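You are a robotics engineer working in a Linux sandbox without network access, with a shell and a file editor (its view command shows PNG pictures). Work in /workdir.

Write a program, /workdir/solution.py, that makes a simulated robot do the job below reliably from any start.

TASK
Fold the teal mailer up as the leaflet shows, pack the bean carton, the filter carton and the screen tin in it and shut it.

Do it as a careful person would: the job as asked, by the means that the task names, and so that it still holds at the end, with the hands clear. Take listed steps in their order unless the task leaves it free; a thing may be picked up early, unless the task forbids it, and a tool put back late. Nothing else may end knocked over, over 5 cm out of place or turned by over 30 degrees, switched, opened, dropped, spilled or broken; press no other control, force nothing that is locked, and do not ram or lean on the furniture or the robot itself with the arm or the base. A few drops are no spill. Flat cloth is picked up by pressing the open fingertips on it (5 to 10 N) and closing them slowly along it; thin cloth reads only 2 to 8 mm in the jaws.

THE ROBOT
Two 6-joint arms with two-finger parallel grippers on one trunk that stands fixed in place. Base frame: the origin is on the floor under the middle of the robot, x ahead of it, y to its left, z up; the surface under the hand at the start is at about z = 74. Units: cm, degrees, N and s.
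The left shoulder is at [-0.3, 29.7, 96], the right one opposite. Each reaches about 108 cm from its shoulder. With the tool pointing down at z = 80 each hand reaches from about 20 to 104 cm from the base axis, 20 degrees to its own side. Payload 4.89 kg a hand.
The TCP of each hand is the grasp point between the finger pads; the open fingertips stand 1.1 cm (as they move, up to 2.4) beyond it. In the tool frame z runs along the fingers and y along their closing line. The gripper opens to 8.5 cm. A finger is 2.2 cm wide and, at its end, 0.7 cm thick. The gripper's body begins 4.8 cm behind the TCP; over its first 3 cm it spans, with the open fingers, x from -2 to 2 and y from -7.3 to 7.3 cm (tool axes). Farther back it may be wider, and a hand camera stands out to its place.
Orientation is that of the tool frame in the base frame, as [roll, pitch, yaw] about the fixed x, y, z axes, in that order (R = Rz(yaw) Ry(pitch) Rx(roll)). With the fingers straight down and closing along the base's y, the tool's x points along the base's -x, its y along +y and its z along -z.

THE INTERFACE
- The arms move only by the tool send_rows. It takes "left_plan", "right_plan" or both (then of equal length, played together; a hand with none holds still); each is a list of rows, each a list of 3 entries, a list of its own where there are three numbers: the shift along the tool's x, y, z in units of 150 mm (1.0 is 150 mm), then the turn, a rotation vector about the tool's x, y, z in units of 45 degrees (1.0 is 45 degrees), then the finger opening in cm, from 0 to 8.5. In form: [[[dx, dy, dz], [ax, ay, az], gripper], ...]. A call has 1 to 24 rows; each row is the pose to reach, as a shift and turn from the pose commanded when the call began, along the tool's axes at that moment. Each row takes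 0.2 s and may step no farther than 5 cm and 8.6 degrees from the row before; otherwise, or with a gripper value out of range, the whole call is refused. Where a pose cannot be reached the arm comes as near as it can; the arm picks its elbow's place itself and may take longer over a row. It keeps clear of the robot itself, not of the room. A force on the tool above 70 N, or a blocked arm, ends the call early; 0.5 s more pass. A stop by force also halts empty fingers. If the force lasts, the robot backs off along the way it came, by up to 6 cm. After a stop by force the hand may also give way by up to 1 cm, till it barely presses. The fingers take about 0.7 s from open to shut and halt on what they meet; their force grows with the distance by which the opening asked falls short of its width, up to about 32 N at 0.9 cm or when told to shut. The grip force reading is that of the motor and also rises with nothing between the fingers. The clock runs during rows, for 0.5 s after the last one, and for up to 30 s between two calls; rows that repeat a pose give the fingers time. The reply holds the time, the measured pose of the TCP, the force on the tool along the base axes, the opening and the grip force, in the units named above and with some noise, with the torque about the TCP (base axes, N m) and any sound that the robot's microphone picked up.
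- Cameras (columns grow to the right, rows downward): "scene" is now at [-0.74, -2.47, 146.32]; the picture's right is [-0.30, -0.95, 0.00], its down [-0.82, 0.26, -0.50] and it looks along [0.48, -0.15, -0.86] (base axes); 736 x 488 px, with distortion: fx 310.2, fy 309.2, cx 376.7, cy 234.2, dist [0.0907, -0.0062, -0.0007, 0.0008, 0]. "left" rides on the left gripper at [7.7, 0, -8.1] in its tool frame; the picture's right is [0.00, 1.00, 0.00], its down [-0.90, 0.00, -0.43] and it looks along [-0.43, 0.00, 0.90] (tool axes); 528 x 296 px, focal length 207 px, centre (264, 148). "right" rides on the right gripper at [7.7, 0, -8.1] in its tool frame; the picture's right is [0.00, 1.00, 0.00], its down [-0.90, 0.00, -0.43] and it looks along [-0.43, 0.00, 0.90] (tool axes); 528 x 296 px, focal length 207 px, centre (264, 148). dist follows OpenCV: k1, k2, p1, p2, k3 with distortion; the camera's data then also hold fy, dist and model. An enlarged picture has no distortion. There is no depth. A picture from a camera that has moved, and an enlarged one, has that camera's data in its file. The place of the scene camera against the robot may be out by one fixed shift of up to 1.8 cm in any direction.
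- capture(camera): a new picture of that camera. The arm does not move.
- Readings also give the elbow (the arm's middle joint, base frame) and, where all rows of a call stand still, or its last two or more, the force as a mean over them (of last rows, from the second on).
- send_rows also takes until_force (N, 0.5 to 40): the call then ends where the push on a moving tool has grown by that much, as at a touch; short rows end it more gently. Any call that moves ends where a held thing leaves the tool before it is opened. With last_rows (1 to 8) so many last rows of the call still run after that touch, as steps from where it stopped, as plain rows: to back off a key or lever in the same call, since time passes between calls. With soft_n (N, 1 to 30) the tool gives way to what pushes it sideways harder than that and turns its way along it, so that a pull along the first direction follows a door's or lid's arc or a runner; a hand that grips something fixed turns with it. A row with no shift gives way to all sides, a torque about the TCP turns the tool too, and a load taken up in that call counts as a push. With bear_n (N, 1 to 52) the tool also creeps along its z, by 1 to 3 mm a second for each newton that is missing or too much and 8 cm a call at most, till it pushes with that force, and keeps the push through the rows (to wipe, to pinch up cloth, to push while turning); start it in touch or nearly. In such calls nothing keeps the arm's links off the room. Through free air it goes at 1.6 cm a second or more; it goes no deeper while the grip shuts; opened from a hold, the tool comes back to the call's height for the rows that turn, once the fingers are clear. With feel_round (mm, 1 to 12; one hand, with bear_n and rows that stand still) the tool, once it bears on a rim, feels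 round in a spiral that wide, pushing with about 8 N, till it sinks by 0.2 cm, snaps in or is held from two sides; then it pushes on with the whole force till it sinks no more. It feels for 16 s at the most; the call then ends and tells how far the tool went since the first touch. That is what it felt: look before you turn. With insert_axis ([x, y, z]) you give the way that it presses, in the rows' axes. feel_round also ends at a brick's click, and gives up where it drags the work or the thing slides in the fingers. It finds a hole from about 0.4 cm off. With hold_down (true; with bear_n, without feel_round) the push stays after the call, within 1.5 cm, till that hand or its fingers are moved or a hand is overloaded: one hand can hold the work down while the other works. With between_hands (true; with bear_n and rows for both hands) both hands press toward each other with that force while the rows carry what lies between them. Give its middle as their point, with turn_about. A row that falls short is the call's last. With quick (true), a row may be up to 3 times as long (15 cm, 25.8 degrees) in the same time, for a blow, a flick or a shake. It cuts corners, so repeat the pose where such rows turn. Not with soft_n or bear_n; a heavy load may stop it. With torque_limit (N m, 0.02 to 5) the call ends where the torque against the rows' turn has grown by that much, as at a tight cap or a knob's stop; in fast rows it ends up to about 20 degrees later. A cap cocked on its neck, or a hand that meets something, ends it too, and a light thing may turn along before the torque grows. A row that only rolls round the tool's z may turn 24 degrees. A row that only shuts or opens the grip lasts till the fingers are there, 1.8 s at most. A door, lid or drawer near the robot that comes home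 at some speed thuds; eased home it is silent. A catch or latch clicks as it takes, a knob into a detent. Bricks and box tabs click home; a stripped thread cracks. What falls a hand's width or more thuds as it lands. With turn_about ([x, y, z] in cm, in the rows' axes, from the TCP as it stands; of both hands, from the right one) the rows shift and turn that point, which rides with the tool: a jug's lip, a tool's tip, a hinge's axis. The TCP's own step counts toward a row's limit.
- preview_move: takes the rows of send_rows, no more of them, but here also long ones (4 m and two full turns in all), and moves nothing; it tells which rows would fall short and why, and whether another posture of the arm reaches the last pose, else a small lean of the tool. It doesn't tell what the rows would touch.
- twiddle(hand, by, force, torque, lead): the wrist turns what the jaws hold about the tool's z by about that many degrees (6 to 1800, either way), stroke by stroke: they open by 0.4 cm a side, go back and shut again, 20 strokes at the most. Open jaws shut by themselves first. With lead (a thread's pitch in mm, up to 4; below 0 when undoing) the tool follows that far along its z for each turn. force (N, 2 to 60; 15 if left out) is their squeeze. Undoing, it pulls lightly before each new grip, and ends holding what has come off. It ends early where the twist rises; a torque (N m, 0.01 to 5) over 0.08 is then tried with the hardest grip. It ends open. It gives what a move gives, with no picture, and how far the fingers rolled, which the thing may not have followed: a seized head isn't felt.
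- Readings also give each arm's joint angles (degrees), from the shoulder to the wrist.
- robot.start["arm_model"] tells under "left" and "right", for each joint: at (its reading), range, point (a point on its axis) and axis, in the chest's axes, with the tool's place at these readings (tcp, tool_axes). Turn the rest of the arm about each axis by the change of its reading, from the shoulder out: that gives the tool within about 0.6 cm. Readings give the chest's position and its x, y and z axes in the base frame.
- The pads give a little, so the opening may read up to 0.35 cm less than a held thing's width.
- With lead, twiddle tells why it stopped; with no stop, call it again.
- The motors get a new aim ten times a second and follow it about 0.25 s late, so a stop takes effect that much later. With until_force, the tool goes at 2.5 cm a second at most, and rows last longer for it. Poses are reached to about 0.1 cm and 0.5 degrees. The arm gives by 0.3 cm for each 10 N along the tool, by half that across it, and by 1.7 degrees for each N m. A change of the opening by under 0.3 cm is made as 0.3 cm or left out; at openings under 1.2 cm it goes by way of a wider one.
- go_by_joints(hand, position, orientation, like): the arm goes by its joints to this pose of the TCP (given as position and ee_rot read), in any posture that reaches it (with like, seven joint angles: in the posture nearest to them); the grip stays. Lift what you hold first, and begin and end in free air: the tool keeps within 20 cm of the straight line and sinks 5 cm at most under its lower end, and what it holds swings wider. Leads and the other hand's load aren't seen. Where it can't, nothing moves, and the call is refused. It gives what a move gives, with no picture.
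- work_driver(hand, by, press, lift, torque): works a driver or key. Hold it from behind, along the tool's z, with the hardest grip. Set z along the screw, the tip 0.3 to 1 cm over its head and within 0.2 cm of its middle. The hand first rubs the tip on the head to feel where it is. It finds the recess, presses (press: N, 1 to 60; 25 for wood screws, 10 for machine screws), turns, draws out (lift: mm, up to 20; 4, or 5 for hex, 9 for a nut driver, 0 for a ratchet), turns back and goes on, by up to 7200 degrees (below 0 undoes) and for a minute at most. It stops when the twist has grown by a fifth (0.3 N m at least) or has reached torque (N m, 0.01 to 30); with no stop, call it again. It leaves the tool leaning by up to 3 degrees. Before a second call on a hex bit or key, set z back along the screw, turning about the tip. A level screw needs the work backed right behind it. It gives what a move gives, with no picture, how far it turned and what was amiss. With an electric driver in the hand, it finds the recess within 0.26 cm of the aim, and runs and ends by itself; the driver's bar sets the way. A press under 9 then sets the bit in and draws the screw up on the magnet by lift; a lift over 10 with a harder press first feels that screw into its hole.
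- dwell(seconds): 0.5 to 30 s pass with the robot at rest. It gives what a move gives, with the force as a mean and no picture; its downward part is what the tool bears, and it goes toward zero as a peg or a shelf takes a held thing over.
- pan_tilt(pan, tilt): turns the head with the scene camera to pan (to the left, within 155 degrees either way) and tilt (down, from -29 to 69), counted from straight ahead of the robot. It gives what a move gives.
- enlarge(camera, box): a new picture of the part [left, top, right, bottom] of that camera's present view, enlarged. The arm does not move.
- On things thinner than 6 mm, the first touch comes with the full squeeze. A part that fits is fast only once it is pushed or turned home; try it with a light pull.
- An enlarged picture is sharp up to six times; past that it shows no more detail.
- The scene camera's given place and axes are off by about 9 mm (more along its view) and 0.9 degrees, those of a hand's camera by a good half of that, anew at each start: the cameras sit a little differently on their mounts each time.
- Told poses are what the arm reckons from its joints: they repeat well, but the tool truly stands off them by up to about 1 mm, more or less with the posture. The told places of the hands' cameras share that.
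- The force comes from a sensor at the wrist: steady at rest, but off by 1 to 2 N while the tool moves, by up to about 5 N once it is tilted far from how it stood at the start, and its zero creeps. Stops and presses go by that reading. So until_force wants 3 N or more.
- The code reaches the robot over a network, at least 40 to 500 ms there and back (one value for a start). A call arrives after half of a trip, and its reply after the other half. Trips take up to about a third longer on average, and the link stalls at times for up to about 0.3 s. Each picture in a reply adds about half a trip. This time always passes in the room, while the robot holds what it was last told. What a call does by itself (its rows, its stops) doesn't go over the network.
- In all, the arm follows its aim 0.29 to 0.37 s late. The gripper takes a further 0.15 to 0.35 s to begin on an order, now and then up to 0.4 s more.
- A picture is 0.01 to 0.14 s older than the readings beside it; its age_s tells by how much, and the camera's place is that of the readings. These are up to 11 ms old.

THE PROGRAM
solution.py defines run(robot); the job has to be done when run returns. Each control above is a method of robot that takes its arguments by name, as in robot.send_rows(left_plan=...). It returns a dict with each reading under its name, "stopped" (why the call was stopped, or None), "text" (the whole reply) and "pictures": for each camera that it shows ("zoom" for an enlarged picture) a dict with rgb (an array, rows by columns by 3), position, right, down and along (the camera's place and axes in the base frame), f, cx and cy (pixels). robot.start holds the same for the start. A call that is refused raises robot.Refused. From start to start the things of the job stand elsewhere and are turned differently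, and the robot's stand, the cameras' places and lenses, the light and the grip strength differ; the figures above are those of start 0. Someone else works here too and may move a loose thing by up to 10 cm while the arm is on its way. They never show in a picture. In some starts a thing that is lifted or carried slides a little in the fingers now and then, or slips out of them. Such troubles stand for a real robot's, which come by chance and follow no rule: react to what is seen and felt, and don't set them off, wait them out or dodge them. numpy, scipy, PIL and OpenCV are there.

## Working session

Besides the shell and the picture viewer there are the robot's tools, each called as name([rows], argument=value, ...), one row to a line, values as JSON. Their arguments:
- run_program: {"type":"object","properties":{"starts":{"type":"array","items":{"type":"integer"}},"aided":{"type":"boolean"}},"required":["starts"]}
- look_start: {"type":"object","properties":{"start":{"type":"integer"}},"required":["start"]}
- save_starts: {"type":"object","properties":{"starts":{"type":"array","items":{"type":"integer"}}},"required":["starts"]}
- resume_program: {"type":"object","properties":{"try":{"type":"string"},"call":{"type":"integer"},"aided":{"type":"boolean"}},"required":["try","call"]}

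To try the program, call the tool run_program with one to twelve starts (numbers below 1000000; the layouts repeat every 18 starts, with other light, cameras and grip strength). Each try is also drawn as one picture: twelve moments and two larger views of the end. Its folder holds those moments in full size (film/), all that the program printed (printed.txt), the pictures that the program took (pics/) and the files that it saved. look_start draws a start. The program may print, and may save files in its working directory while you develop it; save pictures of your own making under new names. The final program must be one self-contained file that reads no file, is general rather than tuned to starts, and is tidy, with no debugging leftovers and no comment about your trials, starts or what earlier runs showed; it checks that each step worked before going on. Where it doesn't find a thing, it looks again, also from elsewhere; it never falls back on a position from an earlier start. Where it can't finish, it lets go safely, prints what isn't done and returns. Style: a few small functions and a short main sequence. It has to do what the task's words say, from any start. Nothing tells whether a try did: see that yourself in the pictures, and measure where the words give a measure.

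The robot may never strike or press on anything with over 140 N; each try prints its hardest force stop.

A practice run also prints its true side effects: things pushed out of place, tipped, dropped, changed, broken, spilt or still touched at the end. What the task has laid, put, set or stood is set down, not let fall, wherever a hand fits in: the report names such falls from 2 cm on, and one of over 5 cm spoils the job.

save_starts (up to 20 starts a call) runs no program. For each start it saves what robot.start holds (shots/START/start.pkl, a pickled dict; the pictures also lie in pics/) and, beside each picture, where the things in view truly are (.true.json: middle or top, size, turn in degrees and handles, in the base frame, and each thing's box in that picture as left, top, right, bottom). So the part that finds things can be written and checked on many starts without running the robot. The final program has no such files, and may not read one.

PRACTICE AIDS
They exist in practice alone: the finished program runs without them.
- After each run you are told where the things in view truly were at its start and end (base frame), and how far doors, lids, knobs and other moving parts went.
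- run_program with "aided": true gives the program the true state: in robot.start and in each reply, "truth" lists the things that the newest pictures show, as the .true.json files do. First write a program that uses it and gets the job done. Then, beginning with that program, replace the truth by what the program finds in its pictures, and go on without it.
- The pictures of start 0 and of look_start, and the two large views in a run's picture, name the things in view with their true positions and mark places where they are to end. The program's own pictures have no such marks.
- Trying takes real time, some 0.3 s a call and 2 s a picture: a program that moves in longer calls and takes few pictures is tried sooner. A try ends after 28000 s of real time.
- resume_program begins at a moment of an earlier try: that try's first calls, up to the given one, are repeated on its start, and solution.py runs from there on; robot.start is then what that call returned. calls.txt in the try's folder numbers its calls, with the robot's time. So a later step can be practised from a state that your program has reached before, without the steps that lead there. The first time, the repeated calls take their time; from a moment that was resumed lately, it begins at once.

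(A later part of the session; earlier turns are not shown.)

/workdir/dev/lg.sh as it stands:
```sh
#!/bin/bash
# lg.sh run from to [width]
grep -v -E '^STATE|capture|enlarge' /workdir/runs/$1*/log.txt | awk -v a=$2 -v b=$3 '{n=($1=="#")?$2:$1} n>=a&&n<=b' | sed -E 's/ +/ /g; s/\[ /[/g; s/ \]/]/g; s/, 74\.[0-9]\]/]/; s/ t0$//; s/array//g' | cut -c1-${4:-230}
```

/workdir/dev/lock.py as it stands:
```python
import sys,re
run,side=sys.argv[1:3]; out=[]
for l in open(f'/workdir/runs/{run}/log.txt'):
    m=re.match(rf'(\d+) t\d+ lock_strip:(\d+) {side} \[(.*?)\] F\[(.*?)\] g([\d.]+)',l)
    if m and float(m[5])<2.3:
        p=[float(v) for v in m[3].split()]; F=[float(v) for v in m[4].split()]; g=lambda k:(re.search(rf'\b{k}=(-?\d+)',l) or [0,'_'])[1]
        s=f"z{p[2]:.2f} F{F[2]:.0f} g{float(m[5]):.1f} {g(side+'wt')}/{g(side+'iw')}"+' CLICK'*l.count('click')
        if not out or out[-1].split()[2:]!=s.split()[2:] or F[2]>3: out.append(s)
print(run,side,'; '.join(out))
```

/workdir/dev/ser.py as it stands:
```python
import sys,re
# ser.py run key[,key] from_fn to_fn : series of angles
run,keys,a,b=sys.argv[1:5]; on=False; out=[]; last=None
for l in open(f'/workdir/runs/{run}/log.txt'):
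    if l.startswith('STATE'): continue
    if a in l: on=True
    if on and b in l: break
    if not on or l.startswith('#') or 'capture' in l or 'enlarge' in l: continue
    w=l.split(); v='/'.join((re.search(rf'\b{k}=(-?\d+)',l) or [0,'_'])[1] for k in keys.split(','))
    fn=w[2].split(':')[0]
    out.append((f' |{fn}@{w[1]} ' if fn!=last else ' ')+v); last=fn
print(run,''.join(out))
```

resume_program(try="043_start12", call=168, aided=true)

```text
start 12: the program ran to its end; ended at 634 s after 172 calls; force stops 0; side effects: none; picture: runs/047_start12/film.png
truly, at the start (base frame, cm): teal mailer middle [52.1, 4.2, 74.1], turned -87.0 degrees; bean carton middle [39.0, -19.2, 74.9], turned -98.0 degrees; teal mailer inside top [52.5, 4.2, 74.3], turned -87.0 degrees; filter carton middle [69.1, -28.7, 74.8], turned -165.0 degrees; screen tin middle [54.0, -29.8, 74.8], turned -68.0 degrees; brew glass middle [65.1, -38.5, 79.0], turned -90.0 degrees; teal mailer back wall middle [61.6, 4.7, 74.1], turned to -0.0 degrees (shut 90.0, open 0.0); coffee flask middle [55.1, -38.6, 77.9], turned -90.0 degrees; water tank middle [65.1, -47.7, 79.6], turned -90.0 degrees; teal mailer left back ear middle [60.8, 16.8, 74.1], turned to 0.0 degrees (shut 90.0, open 0.0); teal mailer lid middle [71.0, 5.3, 74.1], turned to -0.0 degrees (shut 90.0, open 0.0); teal mailer left lid wing middle [70.3, 16.7, 74.1], turned to 0.0 degrees (shut 90.0, open 0.0); glass rack middle [65.1, -43.1, 75.7], turned -90.0 degrees; teal mailer left outer wall middle [51.3, 17.6, 74.1], turned to -0.0 degrees (shut 90.0, open 0.0); teal mailer right back ear middle [62.2, -7.4, 74.1], turned to 0.0 degrees (shut 90.0, open 0.0); teal mailer right lid wing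 middle [71.7, -6.1, 74.1], turned to 0.0 degrees (shut 90.0, open 0.0)
truly, at the end (base frame, cm): teal mailer middle [51.0, 3.3, 74.1], turned -80.0 degrees; bean carton middle [39.0, -19.2, 74.9], turned -98.0 degrees; teal mailer inside top [51.4, 3.4, 74.3], turned -80.0 degrees; filter carton middle [69.1, -28.7, 74.8], turned -165.0 degrees; screen tin middle [54.0, -29.8, 74.8], turned -68.0 degrees; teal mailer left lid wing middle [57.6, 16.1, 86.8], turned to 1.4 degrees (shut 90.0, open 0.0); teal mailer right lid wing middle [61.7, -6.4, 86.8], turned to 1.2 degrees (shut 90.0, open 0.0); teal mailer tuck flap middle [62.4, 5.3, 95.4], turned to -0.1 degrees (shut 90.0, open 0.0); teal mailer right inner wall middle [53.0, -7.8, 82.0], turned to 73.9 degrees (shut 90.0, open 0.0); teal mailer right wall top middle [53.5, -11.0, 80.1], turned to 30.9 degrees (shut 90.0, open 0.0); teal mailer lid middle [59.7, 4.9, 86.8], turned to -7.4 degrees (shut 90.0, open 0.0); teal mailer left back ear middle [53.1, 14.0, 78.1], turned to 75.8 degrees (shut 90.0, open 0.0); teal mailer right back ear middle [56.6, -5.9, 78.1], turned to 78.7 degrees (shut 90.0, open 0.0); teal mailer right outer wall middle [53.1, -8.7, 77.0], turned to 50.4 degrees (shut 90.0, open 0.0); teal mailer right front ear middle [49.2, -6.8, 77.8], turned to 86.7 degrees (shut 90.0, open 0.0); teal mailer left front ear middle [45.9, 12.2, 77.8], turned to 86.9 degrees (shut 90.0, open 0.0)
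truly, parts that move: teal mailer back wall turns from 90 (shut) to 0 (open) degrees: -0 at the start, -0 to 141.4 on the way, 80 at the end; teal mailer left back ear turns from 90 (shut) to 0 (open) degrees: 0 at the start, -13.2 to 133.7 on the way, 75.8 at the end; teal mailer lid turns from 90 (shut) to 0 (open) degrees: -0 at the start, -54.7 to 25.2 on the way, -7.4 at the end; teal mailer left lid wing turns from 90 (shut) to 0 (open) degrees: 0 at the start, 0 to 7.6 on the way, 1.4 at the end; teal mailer left outer wall turns from 90 (shut) to 0 (open) degrees: -0 at the start, -0 to 8.3 on the way, -0 at the end; teal mailer right back ear turns from 90 (shut) to 0 (open) degrees: 0 at the start, -13.2 to 134.3 on the way, 78.7 at the end; teal mailer right lid wing turns from 90 (shut) to 0 (open) degrees: 0 at the start, 0 to 1.6 on the way, 1.2 at the end; teal mailer right front ear turns from 90 (shut) to 0 (open) degrees: -10 at the start, -10 to 146.8 on the way, 86.7 at the end
the right tabs did not click home: trying again
the right tabs did not click home: trying again
The mailer is not packed and shut: the right tabs did not click home
```

```bash
cd /workdir; r=$(ls runs | tail -1); python3 dev/ser.py $r bw,row,rwt,riw "== fold_right" "== fold_left" | cut -c1-900; grep -E 'MISSED|strip end|mailer \[' runs/$r/log.txt | cut -c1-100; python3 dev/lock.py $r r;  python3 dev/lock.py $r l; dev/lg.sh $r 169 178 300 | sed -E 's/F\[.*@/@/'
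```

```text
047_start12  |lock_strip@t360 82/62/41/70 _/51/41/70 |let_go@t363 _/50/41/70 79/50/41/70 79/50/41/70 _/50/41/70 |stand_clear@t371 _/50/41/70 |come_over@t373 79/_/_/_ |take_hold@t377 79/_/_/70 78/_/_/70 78/_/_/70 |prop_lid@t386 76/_/_/_ 86/_/_/69 |unprop_lid@t390 78/_/_/69 |bring_strip_up@t394 76/_/_/69 |catch_strip@t400 73/74/39/68 72/88/39/68 73/82/26/84 |let_go@t405 73/83/26/85 73/82/27/85 |prop_lid@t412 73/83/30/82 73/83/31/81 |close_strip@t416 76/81/35/76 76/85/17/98 77/87/3/119 78/89/42/103 78/89/42/103 79/90/45/110 79/90/48/115 80/90/50/122 80/90/56/123 81/90/57/122 |press_tabs@t432 81/90/58/122 81/90/49/114 81/90/49/114 81/90/49/114 81/90/57/122 81/90/58/122 81/90/58/122 81/90/58/121 81/90/58/121 82/90/59/121 82/90/59/120 82/90/60/120 82/90/60/120 82/90/60/119 82/90/61/119 82/90/52/112 82/90/52/112 82/90/52/112 82/90/58/122 82/90/59/121 82/90/59/121 82/90/59/121 82/90/59/120 82/90
# 171 MISSED the right tabs did not click home | fw=86 lbe=76 l=-14 rbe=80 rfe=87 riw=70 row=51 rwt=
# 180 mailer [51.35  3.4  74.    5.91] seen 79 each [(array([ 0.  ,  0.03, -0.13]), 34), (array([-0.
# 188 strip end [-1 -1 -1 -1 -1 -1 -1 -1 -1] | bw=76 fw=90 lbe=76 lfe=87 l=-14 rfe=87 riw=69 @[51.3,
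# 253 MISSED the right tabs did not click home | fw=86 lbe=76 l=-11 rbe=80 rfe=87 riw=73 row=51 rwt=
# 262 mailer [51.18  3.35 74.    9.35] seen 67 each [(array([-0.46, -0.08, -1.55]), 37), (array([-0.
# 270 strip end [-1 -1 -1 -1 -1 -1 -1 -1 -1] | bw=76 fw=90 lbe=76 lfe=87 l=-12 rfe=87 riw=73 @[51.3,
# 335 MISSED the right tabs did not click home | fw=86 lbe=76 l=-7 rbe=80 rfe=87 riw=74 row=51 rwt=3
047_start12 r 
047_start12 l 
# 169 == fold_right_side () | bw=82 fw=86 l=-13 rbe=90 rfe=90 riw=116 row=90 rwt=64 @[51.5, 4.1] 5
170 t360 lock_strip:755 r [-3.12 -9.65 7.2] @[51.5, 3.6] 6
171 t361 lock_strip:756 r [-3.1 -12.63 13.2] @[51.4, 3.6] 6
# 171 MISSED the right tabs did not click home | fw=86 lbe=76 l=-14 rbe=80 rfe=87 riw=70 row=51 rwt=41 @[51.4, 3.6] 6
172 t363 let_go:411 l [10.44 11.46 14.08] @[51.3, 3.4] 5
173 t364 let_go:412 l [13.66 14.57 21.85] @[51.3, 3.4] 5
174 t366 let_go:411 r [-3.09 -12.62 13.19] @[51.3, 3.4] 5
175 t367 let_go:412 r [-3.07 -14.22 22.03] @[51.3, 3.4] 5
176 t371 stand_clear:407 l [2.04 18.98 27.91] @[51.3, 3.4] 5
# 176 == fold_right_side () | lbe=76 lfe=87 l=-14 rbe=78 rfe=87 riw=70 row=50 rwt=41 @[51.3, 3.4] 5
177 t373 come_over:450 l [-5.85 10.63 17.39] @[51.3, 3.4] 5
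```

```bash
cd /workdir; ls; wc -l src/*; cat dev/build.sh
```

```text
__pycache__
dev
pics
runs
shots
solution.py
src
start0
   61 src/a2_poses.py
   68 src/a_head.py
   35 src/b_things.py
  113 src/c_eyes.py
  183 src/d_rig.py
  397 src/e_fold.py
  149 src/f_pack.py
   29 src/g_main.py
   38 src/z_debug.py
 1073 total
#!/bin/bash
# build.sh final | build.sh [python line appended, e.g. "LAST = 3"]
cd /workdir; P="src/a_head.py src/a2_poses.py src/b_things.py src/c_eyes.py src/d_rig.py src/e_fold.py src/f_pack.py src/g_main.py"
if [ "$1" = final ]; then cat $P | grep -v '# DBG$' > solution.py; else (cat $P src/z_debug.py; echo "$1") > solution.py; fi
python3 -m py_compile solution.py && wc -l solution.py
```

```bash
cd /workdir; cat src/a_head.py src/a2_poses.py src/b_things.py
```

```text
"""Fold the teal mailer, pack the two cartons and the tin in it and shut it.

Units are cm, degrees and N. The mailer's frame has its origin on the table under the middle
of the mailer's floor, with x toward the lid and y to the left. A pose of a hand is
(position, orientation, opening); a place of a thing is (x, y, z, yaw) in the base frame.
"""
import re
from collections import namedtuple
from contextlib import suppress

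import cv2
import numpy as np
from scipy.optimize import least_squares
from scipy.spatial.transform import Rotation

X, Y, Z = np.eye(3)
TABLE = 74.0
SIDE = {'left': 1, 'right': -1}
OTHER = {'left': 'right', 'right': 'left'}


class Missed(Exception):
    """A step did not have its effect."""


def need(fact, otherwise):
    if not fact:
        raise Missed(otherwise)


# ---------------------------------------------------------------- geometry

def vec(*values):
    return np.array(values, float)


def unit(v):
    return np.asarray(v, float) / np.linalg.norm(v)


def sin(deg):
    return np.sin(np.radians(deg))


def cos(deg):
    return np.cos(np.radians(deg))


def turn(axis, deg):
    return Rotation.from_rotvec(unit(axis) * deg, degrees=True).as_matrix()


def placed(points, place):
    return np.asarray(points, float) @ turn(Z, place[3]).T + place[:3]


def prism(outline, height):
    return np.array([(x, y, z) for x, y in outline for z in (0, height)], float)


def block(length, width, height):
    return prism([(x * length / 2, y * width / 2) for x in (-1, 1) for y in (-1, 1)], height)


def mirrored(outline):
    return [(x, -y) for x, y in outline]


Pose = namedtuple('Pose', 'at axes gap')


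def aim(along, camera):
    """Tool axes with the fingers along one direction and the hand's camera toward another."""
    z = unit(along)
    x = unit(camera - z * (camera @ z))
    return np.column_stack([x, np.cross(z, x), z])


def lean(way, deg, camera=-X):
    """Tool axes with the fingers down and the wrist leaning that way."""
    return aim(-Z * cos(deg) - unit(way) * sin(deg), camera)


DOWN = aim(-Z, -X)


def tip_reach(gap):
    """How far the fingertips stand beyond the TCP at this opening."""
    return np.sqrt(5.75 ** 2 - (gap / 2 - 0.57) ** 2) - 3.3


def tips_at(point, axes, gap, dx=0.0, dy=0.0, dz=0.0):
    """The pose that puts the spot (dx, dy, dz) from the middle of the fingertips at the point."""
    return Pose(np.asarray(point, float) - axes @ vec(dx, dy, tip_reach(gap) + dz), axes, gap)


def against(point, normal, axes, gap, finger=0):
    """The pose in which a fingertip (0: both, shut) touches the plane through the point."""
    if finger:
        corners = [(-0.4, 0), (0.4, 0), (1.1 * finger, -0.7)]
    else:
        corners = [(-0.8, 0), (0.8, 0), (-1.5, -0.7), (1.5, -0.7)]
    depth = max(-normal @ axes @ vec(x, y, z) for x in (-1.1, 1.1) for y, z in corners)
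    return tips_at(point + depth * normal, axes, gap, dy=finger * (gap / 2 + 0.4))


def moved(pose, by):
    return pose._replace(at=pose.at + by)


def backed(pose, by):
    return moved(pose, -by * pose.axes[:, 2])


def opened(pose, gap):
    return pose._replace(gap=gap)


def reflected(pose, side):
    """A pose of the left hand as it is (side 1) or its mirror image for the right hand (side -1)."""
    flip = vec(1, side, 1)
    return Pose(pose.at * flip, pose.axes * np.outer(flip, flip), pose.gap)


def swung(pose, point, axis, deg):
    swing = turn(axis, deg)
    return Pose(vec(*point) + swing @ (pose.at - point), swing @ pose.axes, pose.gap)


# ---------------------------------------------------------------- the things

Shape = namedtuple('Shape', 'colour solids')
Item = namedtuple('Item', 'name width height half_turn shape')


def panel(*half):
    """A panel of the flat blank that lies across its middle line."""
    return [prism(list(half) + mirrored(half), 0.3)]


def panels(*outline):
    """A left panel of the flat blank and its twin on the right."""
    return [prism(outline, 0.3), prism(mirrored(outline), 0.3)]


EAR = [(6.2, 9.5), (12.9, 9.5), (12.8, 12.3), (11.3, 14.8), (6.2, 14.8)]
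STRIPS = panels((-6, 9.8), (6, 9.8), (6, 17.1), (-6, 17.1)) + panels((-5.55, 17.1), (5.55, 17.1), (5.25, 24.7), (-5.25, 24.7))
FRONT = panel((-13.1, 9.5), (-5.9, 9.5)) + panels(*[(-x, y) for x, y in EAR])
BACK = (panel((5.9, 8.7), (24.67, 8.7)) + panel((24.67, 8), (30, 8), (31.1, 6.5)) + panels(*EAR)
        + panels((13.5, 8.7), (23.9, 8.7), (21.6, 14.8), (18.3, 14.9), (16.6, 14), (14.4, 11.6)))

# The parts of the mailer whose pose is certain at each stage.
BLANK = Shape('teal', FRONT + STRIPS + BACK)
FRONT_UP = Shape('teal', STRIPS + BACK)
WALLS_UP = Shape('teal', STRIPS)
BOX = Shape('teal', [np.array([(x, y, z) for x, z in ((-5.95, 0), (5.95, 0), (-5.7, 7.4), (5.9, 7.4)) for y in (-9.82, 9.82)])])
ONE_SIDE_UP = Shape('teal', STRIPS[::2] + BOX.solids)

DISC = [(2.8 * cos(a), 2.8 * sin(a)) for a in range(0, 360, 20)]
ITEMS = (Item('bean carton', 5.5, 1.9, 90, Shape('red', [block(9.5, 5.5, 1.9)])),
         Item('filter carton', 5.2, 1.7, 90, Shape('yellow', [block(7.5, 5.2, 1.7)])),
         Item('screen tin', 5.6, 1.7, 0, Shape('blue', [prism(DISC, 1.7)])))
```

```bash
cd /workdir; cat src/c_eyes.py src/d_rig.py
```

```text
# ---------------------------------------------------------------- seeing

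WOOD = vec(180, 130, 78)
MOUNT_ERROR = {'scene': (2.0, 1.0), 'left': (0.5, 0.5), 'right': (0.5, 0.5)}
# Tests on log(red / green) and log(blue / green) of a balanced picture.
COLOURS = {'teal': lambda r, b: (r < 0.02) & (b < -0.1) & (b > -0.7),
           'red': lambda r, b: r + 0.36 * b > 0.32,
           'yellow': lambda r, b: (r + 0.36 * b < 0.05) & (b < -0.58) & (r > -0.2),
           'blue': lambda r, b: (b > -0.14) & ((r > -0.33) | (b > 0.15)) & (r < 0.4)}


def white_balance(rgb):
    """Channel gains that give the table's wood its standard colour."""
    hsv = cv2.cvtColor(np.float32(rgb) / 255, cv2.COLOR_RGB2HSV)
    wood = rgb[(hsv[..., 0] > 15) & (hsv[..., 0] < 65) & (hsv[..., 1] > 0.3) & (hsv[..., 2] > 0.1)]
    return WOOD / np.median(wood, axis=0) if len(wood) else np.ones(3)


class View:
    """A picture with its camera; mount is that camera's error (shift and turn, in its own axes)."""

    def __init__(self, camera, picture, mount, gains):
        self.camera, self.picture, self.mount = camera, picture, mount
        self.axes = np.column_stack([picture[name] for name in ('right', 'down', 'along')])
        rgb = cv2.GaussianBlur(np.float32(picture['rgb'] * gains), (0, 0), 1.0) + 4
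        chroma = np.log(rgb[..., 0] / rgb[..., 1]), np.log(rgb[..., 2] / rgb[..., 1])
        self.masks = {name: np.pad(np.int8(test(*chroma) & (rgb.max(-1) > 25)) * 2 - 1, 1) for name, test in COLOURS.items()}

    def project(self, points, mount=None):
        """Pixels of the points, and the pixels that a centimetre spans there."""
        pic, mount = self.picture, self.mount if mount is None else mount
        seen = ((points - pic['position']) @ self.axes - mount[:3]) @ Rotation.from_rotvec(mount[3:], degrees=True).as_matrix()
        depth = np.maximum(seen[..., 2:], 1.0)
        flat = seen[..., :2] / depth
        r2 = np.minimum((flat ** 2).sum(-1, keepdims=True), 4.0)
        k1, k2 = pic.get('dist', (0, 0))[:2]
        focal = vec(pic['f'], pic.get('fy', pic['f']))
        return vec(pic['cx'], pic['cy']) + focal * flat * (1 + k1 * r2 + k2 * r2 ** 2), pic['f'] / depth

    def shows(self, colour, pixels):
        """1 where a pixel has the colour, -1 where it has another, 0 outside the picture."""
        mask = self.masks[colour]
        column, row = (np.clip(pixels[..., i] + 1, 0, mask.shape[1 - i] - 1).astype(int) for i in (0, 1))
        return mask[row, column]

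    def outline(self, shape, place, spacing):
        """Points of the shape along its outline in this view, and the outward directions in the picture."""
        points, normals = [np.zeros((0, 3))], [np.zeros((0, 2))]
        for solid in shape.solids:
            pixels = self.project(placed(solid, place))[0]
            hull = cv2.convexHull(np.float32(pixels), returnPoints=False).ravel()
            for a, b in zip(hull, np.roll(hull, -1)):
                count = int(round(np.linalg.norm(solid[b] - solid[a]) / spacing))
                along = unit(pixels[b] - pixels[a])
                points.append(solid[a] + np.outer(np.arange(count) + 0.5, solid[b] - solid[a]) / max(count, 1))
                normals.append(np.tile((along[1], -along[0]), (count, 1)))
        return np.vstack(points), np.vstack(normals)

    def edges(self, shape, place, within):
        """Outline points that have an edge of the shape's colour near them, with that edge's pixel and normal."""
        points, normals = self.outline(shape, place, 0.6)
        pixels, scale = self.project(placed(points, place))
        span = normals * np.maximum(within * scale, 2.5)
        profile = self.shows(shape.colour, pixels[:, None] + np.linspace(-1, 1, 41)[:, None] * span[:, None])
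        good = (profile[:, :5] > 0).all(1) & (profile[:, -5:] < 0).all(1) & ((np.diff(profile) != 0).sum(1) == 1)
        return points[good], (pixels + profile.mean(1, keepdims=True) * span)[good], normals[good]

    def misfit(self, edges, place, mount=None):
        points, found, normals = edges
        pixels, scale = self.project(placed(points, place), mount)
        return ((pixels - found) / scale * normals).sum(1)


def search(views, shape, guess, span, turn_span, turn_step):
    """The place near the guess at which most of the shape's outline is seen, to the centimetre."""
    shifts = np.array([(x, y, 0) for x in range(-span, span + 1) for y in range(-span, span + 1)], float)
    best = (-1, guess)
    for yaw in np.arange(-turn_span, turn_span + 1, turn_step):
        place, score = guess + vec(0, 0, 0, yaw), np.zeros(len(shifts))
        for view in views:
            points, normals = view.outline(shape, place, 1.2)
            pixels, scale = view.project(placed(points, place) + shifts[:, None])
            step = 0.8 * scale * normals
            score += ((view.shows(shape.colour, pixels - step) > 0) & (view.shows(shape.colour, pixels + step) < 0)).sum(1)
        if score.max() > best[0]:
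            near_best = shifts[score >= 0.95 * score.max()]
            top = shifts[score.argmax()]
            best = (score.max(), place + np.r_[near_best[np.abs(near_best - top).max(1) <= 1].mean(0), 0])
    return best[1]


def refine(views, shape, place, slack=(2, 2, 0.001, 6), calibrate=(), passes=(1.4, 0.9, 0.6)):
    """Fit the place, and the mounts of the cameras to calibrate, to the edges in the views.

    Returns the place and the length of outline that the views confirm.
    """
    mounts = {view.camera: view.mount for view in views}
    start = np.concatenate([place, *[np.zeros(6) for _ in calibrate]])
    spread = np.concatenate([slack, *[np.repeat(MOUNT_ERROR[camera], 3) for camera in calibrate]])

    def misfits(state):
        trial = dict(zip(calibrate, state[4:].reshape(-1, 6)))
        return np.concatenate([view.misfit(found, state[:4], trial.get(view.camera)) for view, found in zip(views, edges)])

    state = np.concatenate([place, *[mounts[camera] for camera in calibrate]])
    for within in passes:
        edges = [view.edges(shape, state[:4], within) for view in views]
        state = least_squares(lambda s: np.r_[np.arcsinh(misfits(s) / (0.2 * within)), (s - start) / spread], state, loss='soft_l1').x
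        for camera, mount in zip(calibrate, state[4:].reshape(-1, 6)):
            mounts[camera][:] = mount
    return state[:4], 0.6 * (np.abs(misfits(state)) < 0.25).sum()


# ---------------------------------------------------------------- the robot

class Rig:
    """The hands and the cameras. Poses go in and come out in the mailer's frame."""

    def __init__(self, robot):
        self.robot, self.last, self.clicks = robot, robot.start, 0
        self.place, self.shape = vec(0, 0, TABLE, 0), BLANK
        self.mounts, self.gains, self.scene = {camera: np.zeros(6) for camera in MOUNT_ERROR}, {}, None
        self.told = {hand: self.measured(hand, float(np.clip(self.gap(hand), 0, 8.5))) for hand in SIDE}

    def call(self, control, **arguments):
        self.last = {**self.last, **getattr(self.robot, control)(**arguments)}
        self.clicks += sum(line.count('click') for line in self.last['text'].split('\n') if line.startswith('heard'))
        trace(self, control, arguments)  # DBG
        return self.last

    def measured(self, hand, gap):
        axes = Rotation.from_euler('xyz', self.last[hand + '_ee_rot'], degrees=True).as_matrix()
        return Pose(vec(*self.last[hand + '_position']), axes, gap)

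    def sync(self, hand):
        self.told[hand] = self.measured(hand, self.told[hand].gap)

    def to_base(self, pose):
        return Pose(placed(pose.at, self.place), turn(Z, self.place[3]) @ pose.axes, pose.gap)

    def from_base(self, pose):
        back = turn(Z, -self.place[3])
        return Pose(back @ (pose.at - self.place[:3]), back @ pose.axes, pose.gap)

    def now(self, hand):
        return self.from_base(self.told[hand])

    def gap(self, hand):
        return self.last[hand + '_finger_gap']

    def force(self, hand):
        return turn(Z, -self.place[3]) @ self.last[hand + '_wrist_force']

    def rows(self, paths, step):
        """The paths cut into short steps: (index of the key pose aimed at, {hand: pose in the base frame})."""
        rows, here = [], {hand: self.told[hand] for hand in paths}
        for index, keys in enumerate(zip(*paths.values())):
            there = {hand: self.to_base(key) for hand, key in zip(paths, keys)}
            shifts = {hand: there[hand].at - here[hand].at for hand in paths}
            turns = {hand: Rotation.from_matrix(here[hand].axes.T @ there[hand].axes).as_rotvec() for hand in paths}
            count = int(max(max(np.linalg.norm(shifts[hand]) / step, np.linalg.norm(turns[hand]) / 0.135) for hand in paths)) + 1
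            for part in np.arange(1, count + 1) / count:
                rows.append((index, {hand: Pose(here[hand].at + part * shifts[hand],
                                                here[hand].axes @ Rotation.from_rotvec(part * turns[hand]).as_matrix(),
                                                there[hand].gap) for hand in paths}))
            here = there
        return rows

    def row(self, hand, pose):
        at, axes, _ = self.told[hand]
        spin = Rotation.from_matrix(axes.T @ pose.axes).as_rotvec(degrees=True)
        return [(axes.T @ (pose.at - at) / 15).tolist(), (spin / 45).tolist(), float(pose.gap)]

    def play(self, paths, step=4.0, **options):
        """Move the hands through their key poses. Tells whether a touch or a lost load ended the move."""
        rows = self.rows(paths, step)
        for first in range(0, len(rows), 24):
            part = rows[first:first + 24]
            why = self.call('send_rows', **{hand + '_plan': [self.row(hand, row[hand]) for _, row in part] for hand in paths}, **options)['stopped']
            number = re.search(r'row (\d+)', why or '')
            index, reached = part[min(int(number.group(1)), len(part)) - 1 if number else -1]
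            self.told.update(reached)
            for hand in paths:
                strayed = np.linalg.norm(self.told[hand].at - self.last[hand + '_position']) > 0.3
                if why or 'bear_n' in options or strayed and np.linalg.norm(self.force(hand)) < 2.5:
                    self.sync(hand)
            if 'out of reach' in self.last['text']:
                for hand in paths:
                    self.sync(hand)
                raise Missed('a pose is out of reach')
            if why and 'left the tool' in why:
                return self.play({hand: keys[index:] for hand, keys in paths.items()}, step, **options)
            if why:
                need('until_force' in options and 'as was asked' in why, why)
                return True
        return False

    def go(self, hand, *keys, **options):
        return self.play({hand: keys}, **options)

    def shift(self, hand, by, **options):
        return self.go(hand, moved(self.now(hand), by), **options)

    def grip(self, hand, gap):
        """Open or shut the fingers and return the opening that they come to."""
        self.go(hand, opened(self.now(hand), gap))
        self.shift(hand, 0)
        return self.gap(hand)

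    def wait(self, seconds):
        self.call('dwell', seconds=seconds)

    def view(self, camera, picture):
        if camera not in self.gains:
            self.gains[camera] = white_balance(picture['rgb'])
        return View(camera, picture, self.mounts[camera], self.gains[camera])

    def look(self, camera):
        return self.view(camera, self.call('capture', camera=camera)['pictures'][camera])

    def zoom(self, middle, radius):
        """The scene camera's view of what lies within the radius about a point of the base frame."""
        size = vec(*self.scene.picture['rgb'].shape[1::-1])
        pixel, scale = self.scene.project(middle[:3])
        half = size / 2 * min(1.0, 2 * radius * scale[0] / size[1])
        pixel = np.clip(pixel, half, size - half)
        box = [int(edge) for edge in (*(pixel - half), *(pixel + half))]
        return self.view('scene', self.call('enlarge', camera='scene', box=box)['pictures']['zoom'])


def watching(hand, height=28.0):
    """Beside the mailer, with the hand's camera turned toward it."""
    return tips_at((2, 19 * SIDE[hand], height), aim(-Z, SIDE[hand] * Y), 6.0)


def stand_clear(rig):
    """Let go, draw both hands back the way they point and bring them beside the mailer."""
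    for hand in SIDE:
        if rig.now(hand).at[2] < 20:
            with suppress(Missed):
                let_go(rig, hand, min(8.5, rig.gap(hand) + 2.0))
    with suppress(Missed):
        rig.play({hand: [watching(hand)] for hand in SIDE})


def let_go(rig, hand, gap=3.0, back=9.0):
    rig.go(hand, opened(rig.now(hand), gap))
    rig.go(hand, backed(rig.now(hand), back))


def survey(rig):
    """Find the flat blank and calibrate all three cameras on it."""
    for pan in (None, 0, 25, -25):
        if pan is not None:
            rig.call('pan_tilt', pan=pan, tilt=55)
        rig.mounts['scene'][:] = 0
        rig.scene = rig.look('scene')
        rig.place, seen = refine([rig.scene], BLANK, search([rig.scene], BLANK, vec(47, 12, TABLE, 0), 26, 42, 3), calibrate=['scene'])
        if seen > 110:
            break
    need(seen > 110, 'the flat mailer is not in sight')
    close_up, views = rig.zoom(placed(8 * X, rig.place), 30), []
    for poses in ({hand: tips_at((2, 17 * side, 30), DOWN, 8.5) for hand, side in SIDE.items()},
                  {hand: tips_at((10, 17 * side, 30), aim(-Z, side * Y), 8.5) for hand, side in SIDE.items()}):
        rig.play({hand: [pose] for hand, pose in poses.items()})
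        views += [rig.look(hand) for hand in SIDE]
    place, _ = refine(views, BLANK, search(views, BLANK, rig.place, 4, 3, 3), calibrate=list(SIDE))
    rig.mounts['scene'][:3] += close_up.axes.T @ (place - rig.place)[:3]
    rig.place, seen = refine(views + [close_up], BLANK, place, calibrate=list(MOUNT_ERROR))
    note(rig, f'survey {rig.place} seen {seen:.0f} each {[round(refine([v], BLANK, rig.place)[1]) for v in views + [close_up]]} mounts {rig.mounts}', True)  # DBG
    need(seen > 400, 'the views of the mailer disagree')


def find_mailer(rig):
    for hand in SIDE:
        rig.sync(hand)
    views = [rig.zoom(rig.place, 30)] + [rig.look(hand) for hand in SIDE]
    place, seen = refine(views, rig.shape, search(views, rig.shape, rig.place, 11, 15, 3))
    note(rig, f'mailer {place} seen {seen:.0f} each {[(q[0][[0, 1, 3]] - place[[0, 1, 3]], round(q[1])) for q in [refine([v], rig.shape, place) for v in views]]}', True)  # DBG
    need(seen > 35, 'the mailer is not in sight')
    rig.place = place


def come_over(rig, hand, pose):
    """Bring one hand behind its pose and the other beside the mailer, and see where the mailer is now."""
    rig.play({hand: [backed(pose, 14)], OTHER[hand]: [watching(OTHER[hand])]})
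    find_mailer(rig)


def take_hold(rig, hand, pose, thickness, what):
    """Pinch a wall of the mailer, coming in along the fingers."""
    come_over(rig, hand, pose)
    rig.go(hand, backed(pose, 8), pose)
    need(abs(rig.grip(hand, 0) - thickness) < 0.6 * thickness, f'the fingers missed the {what}')
```

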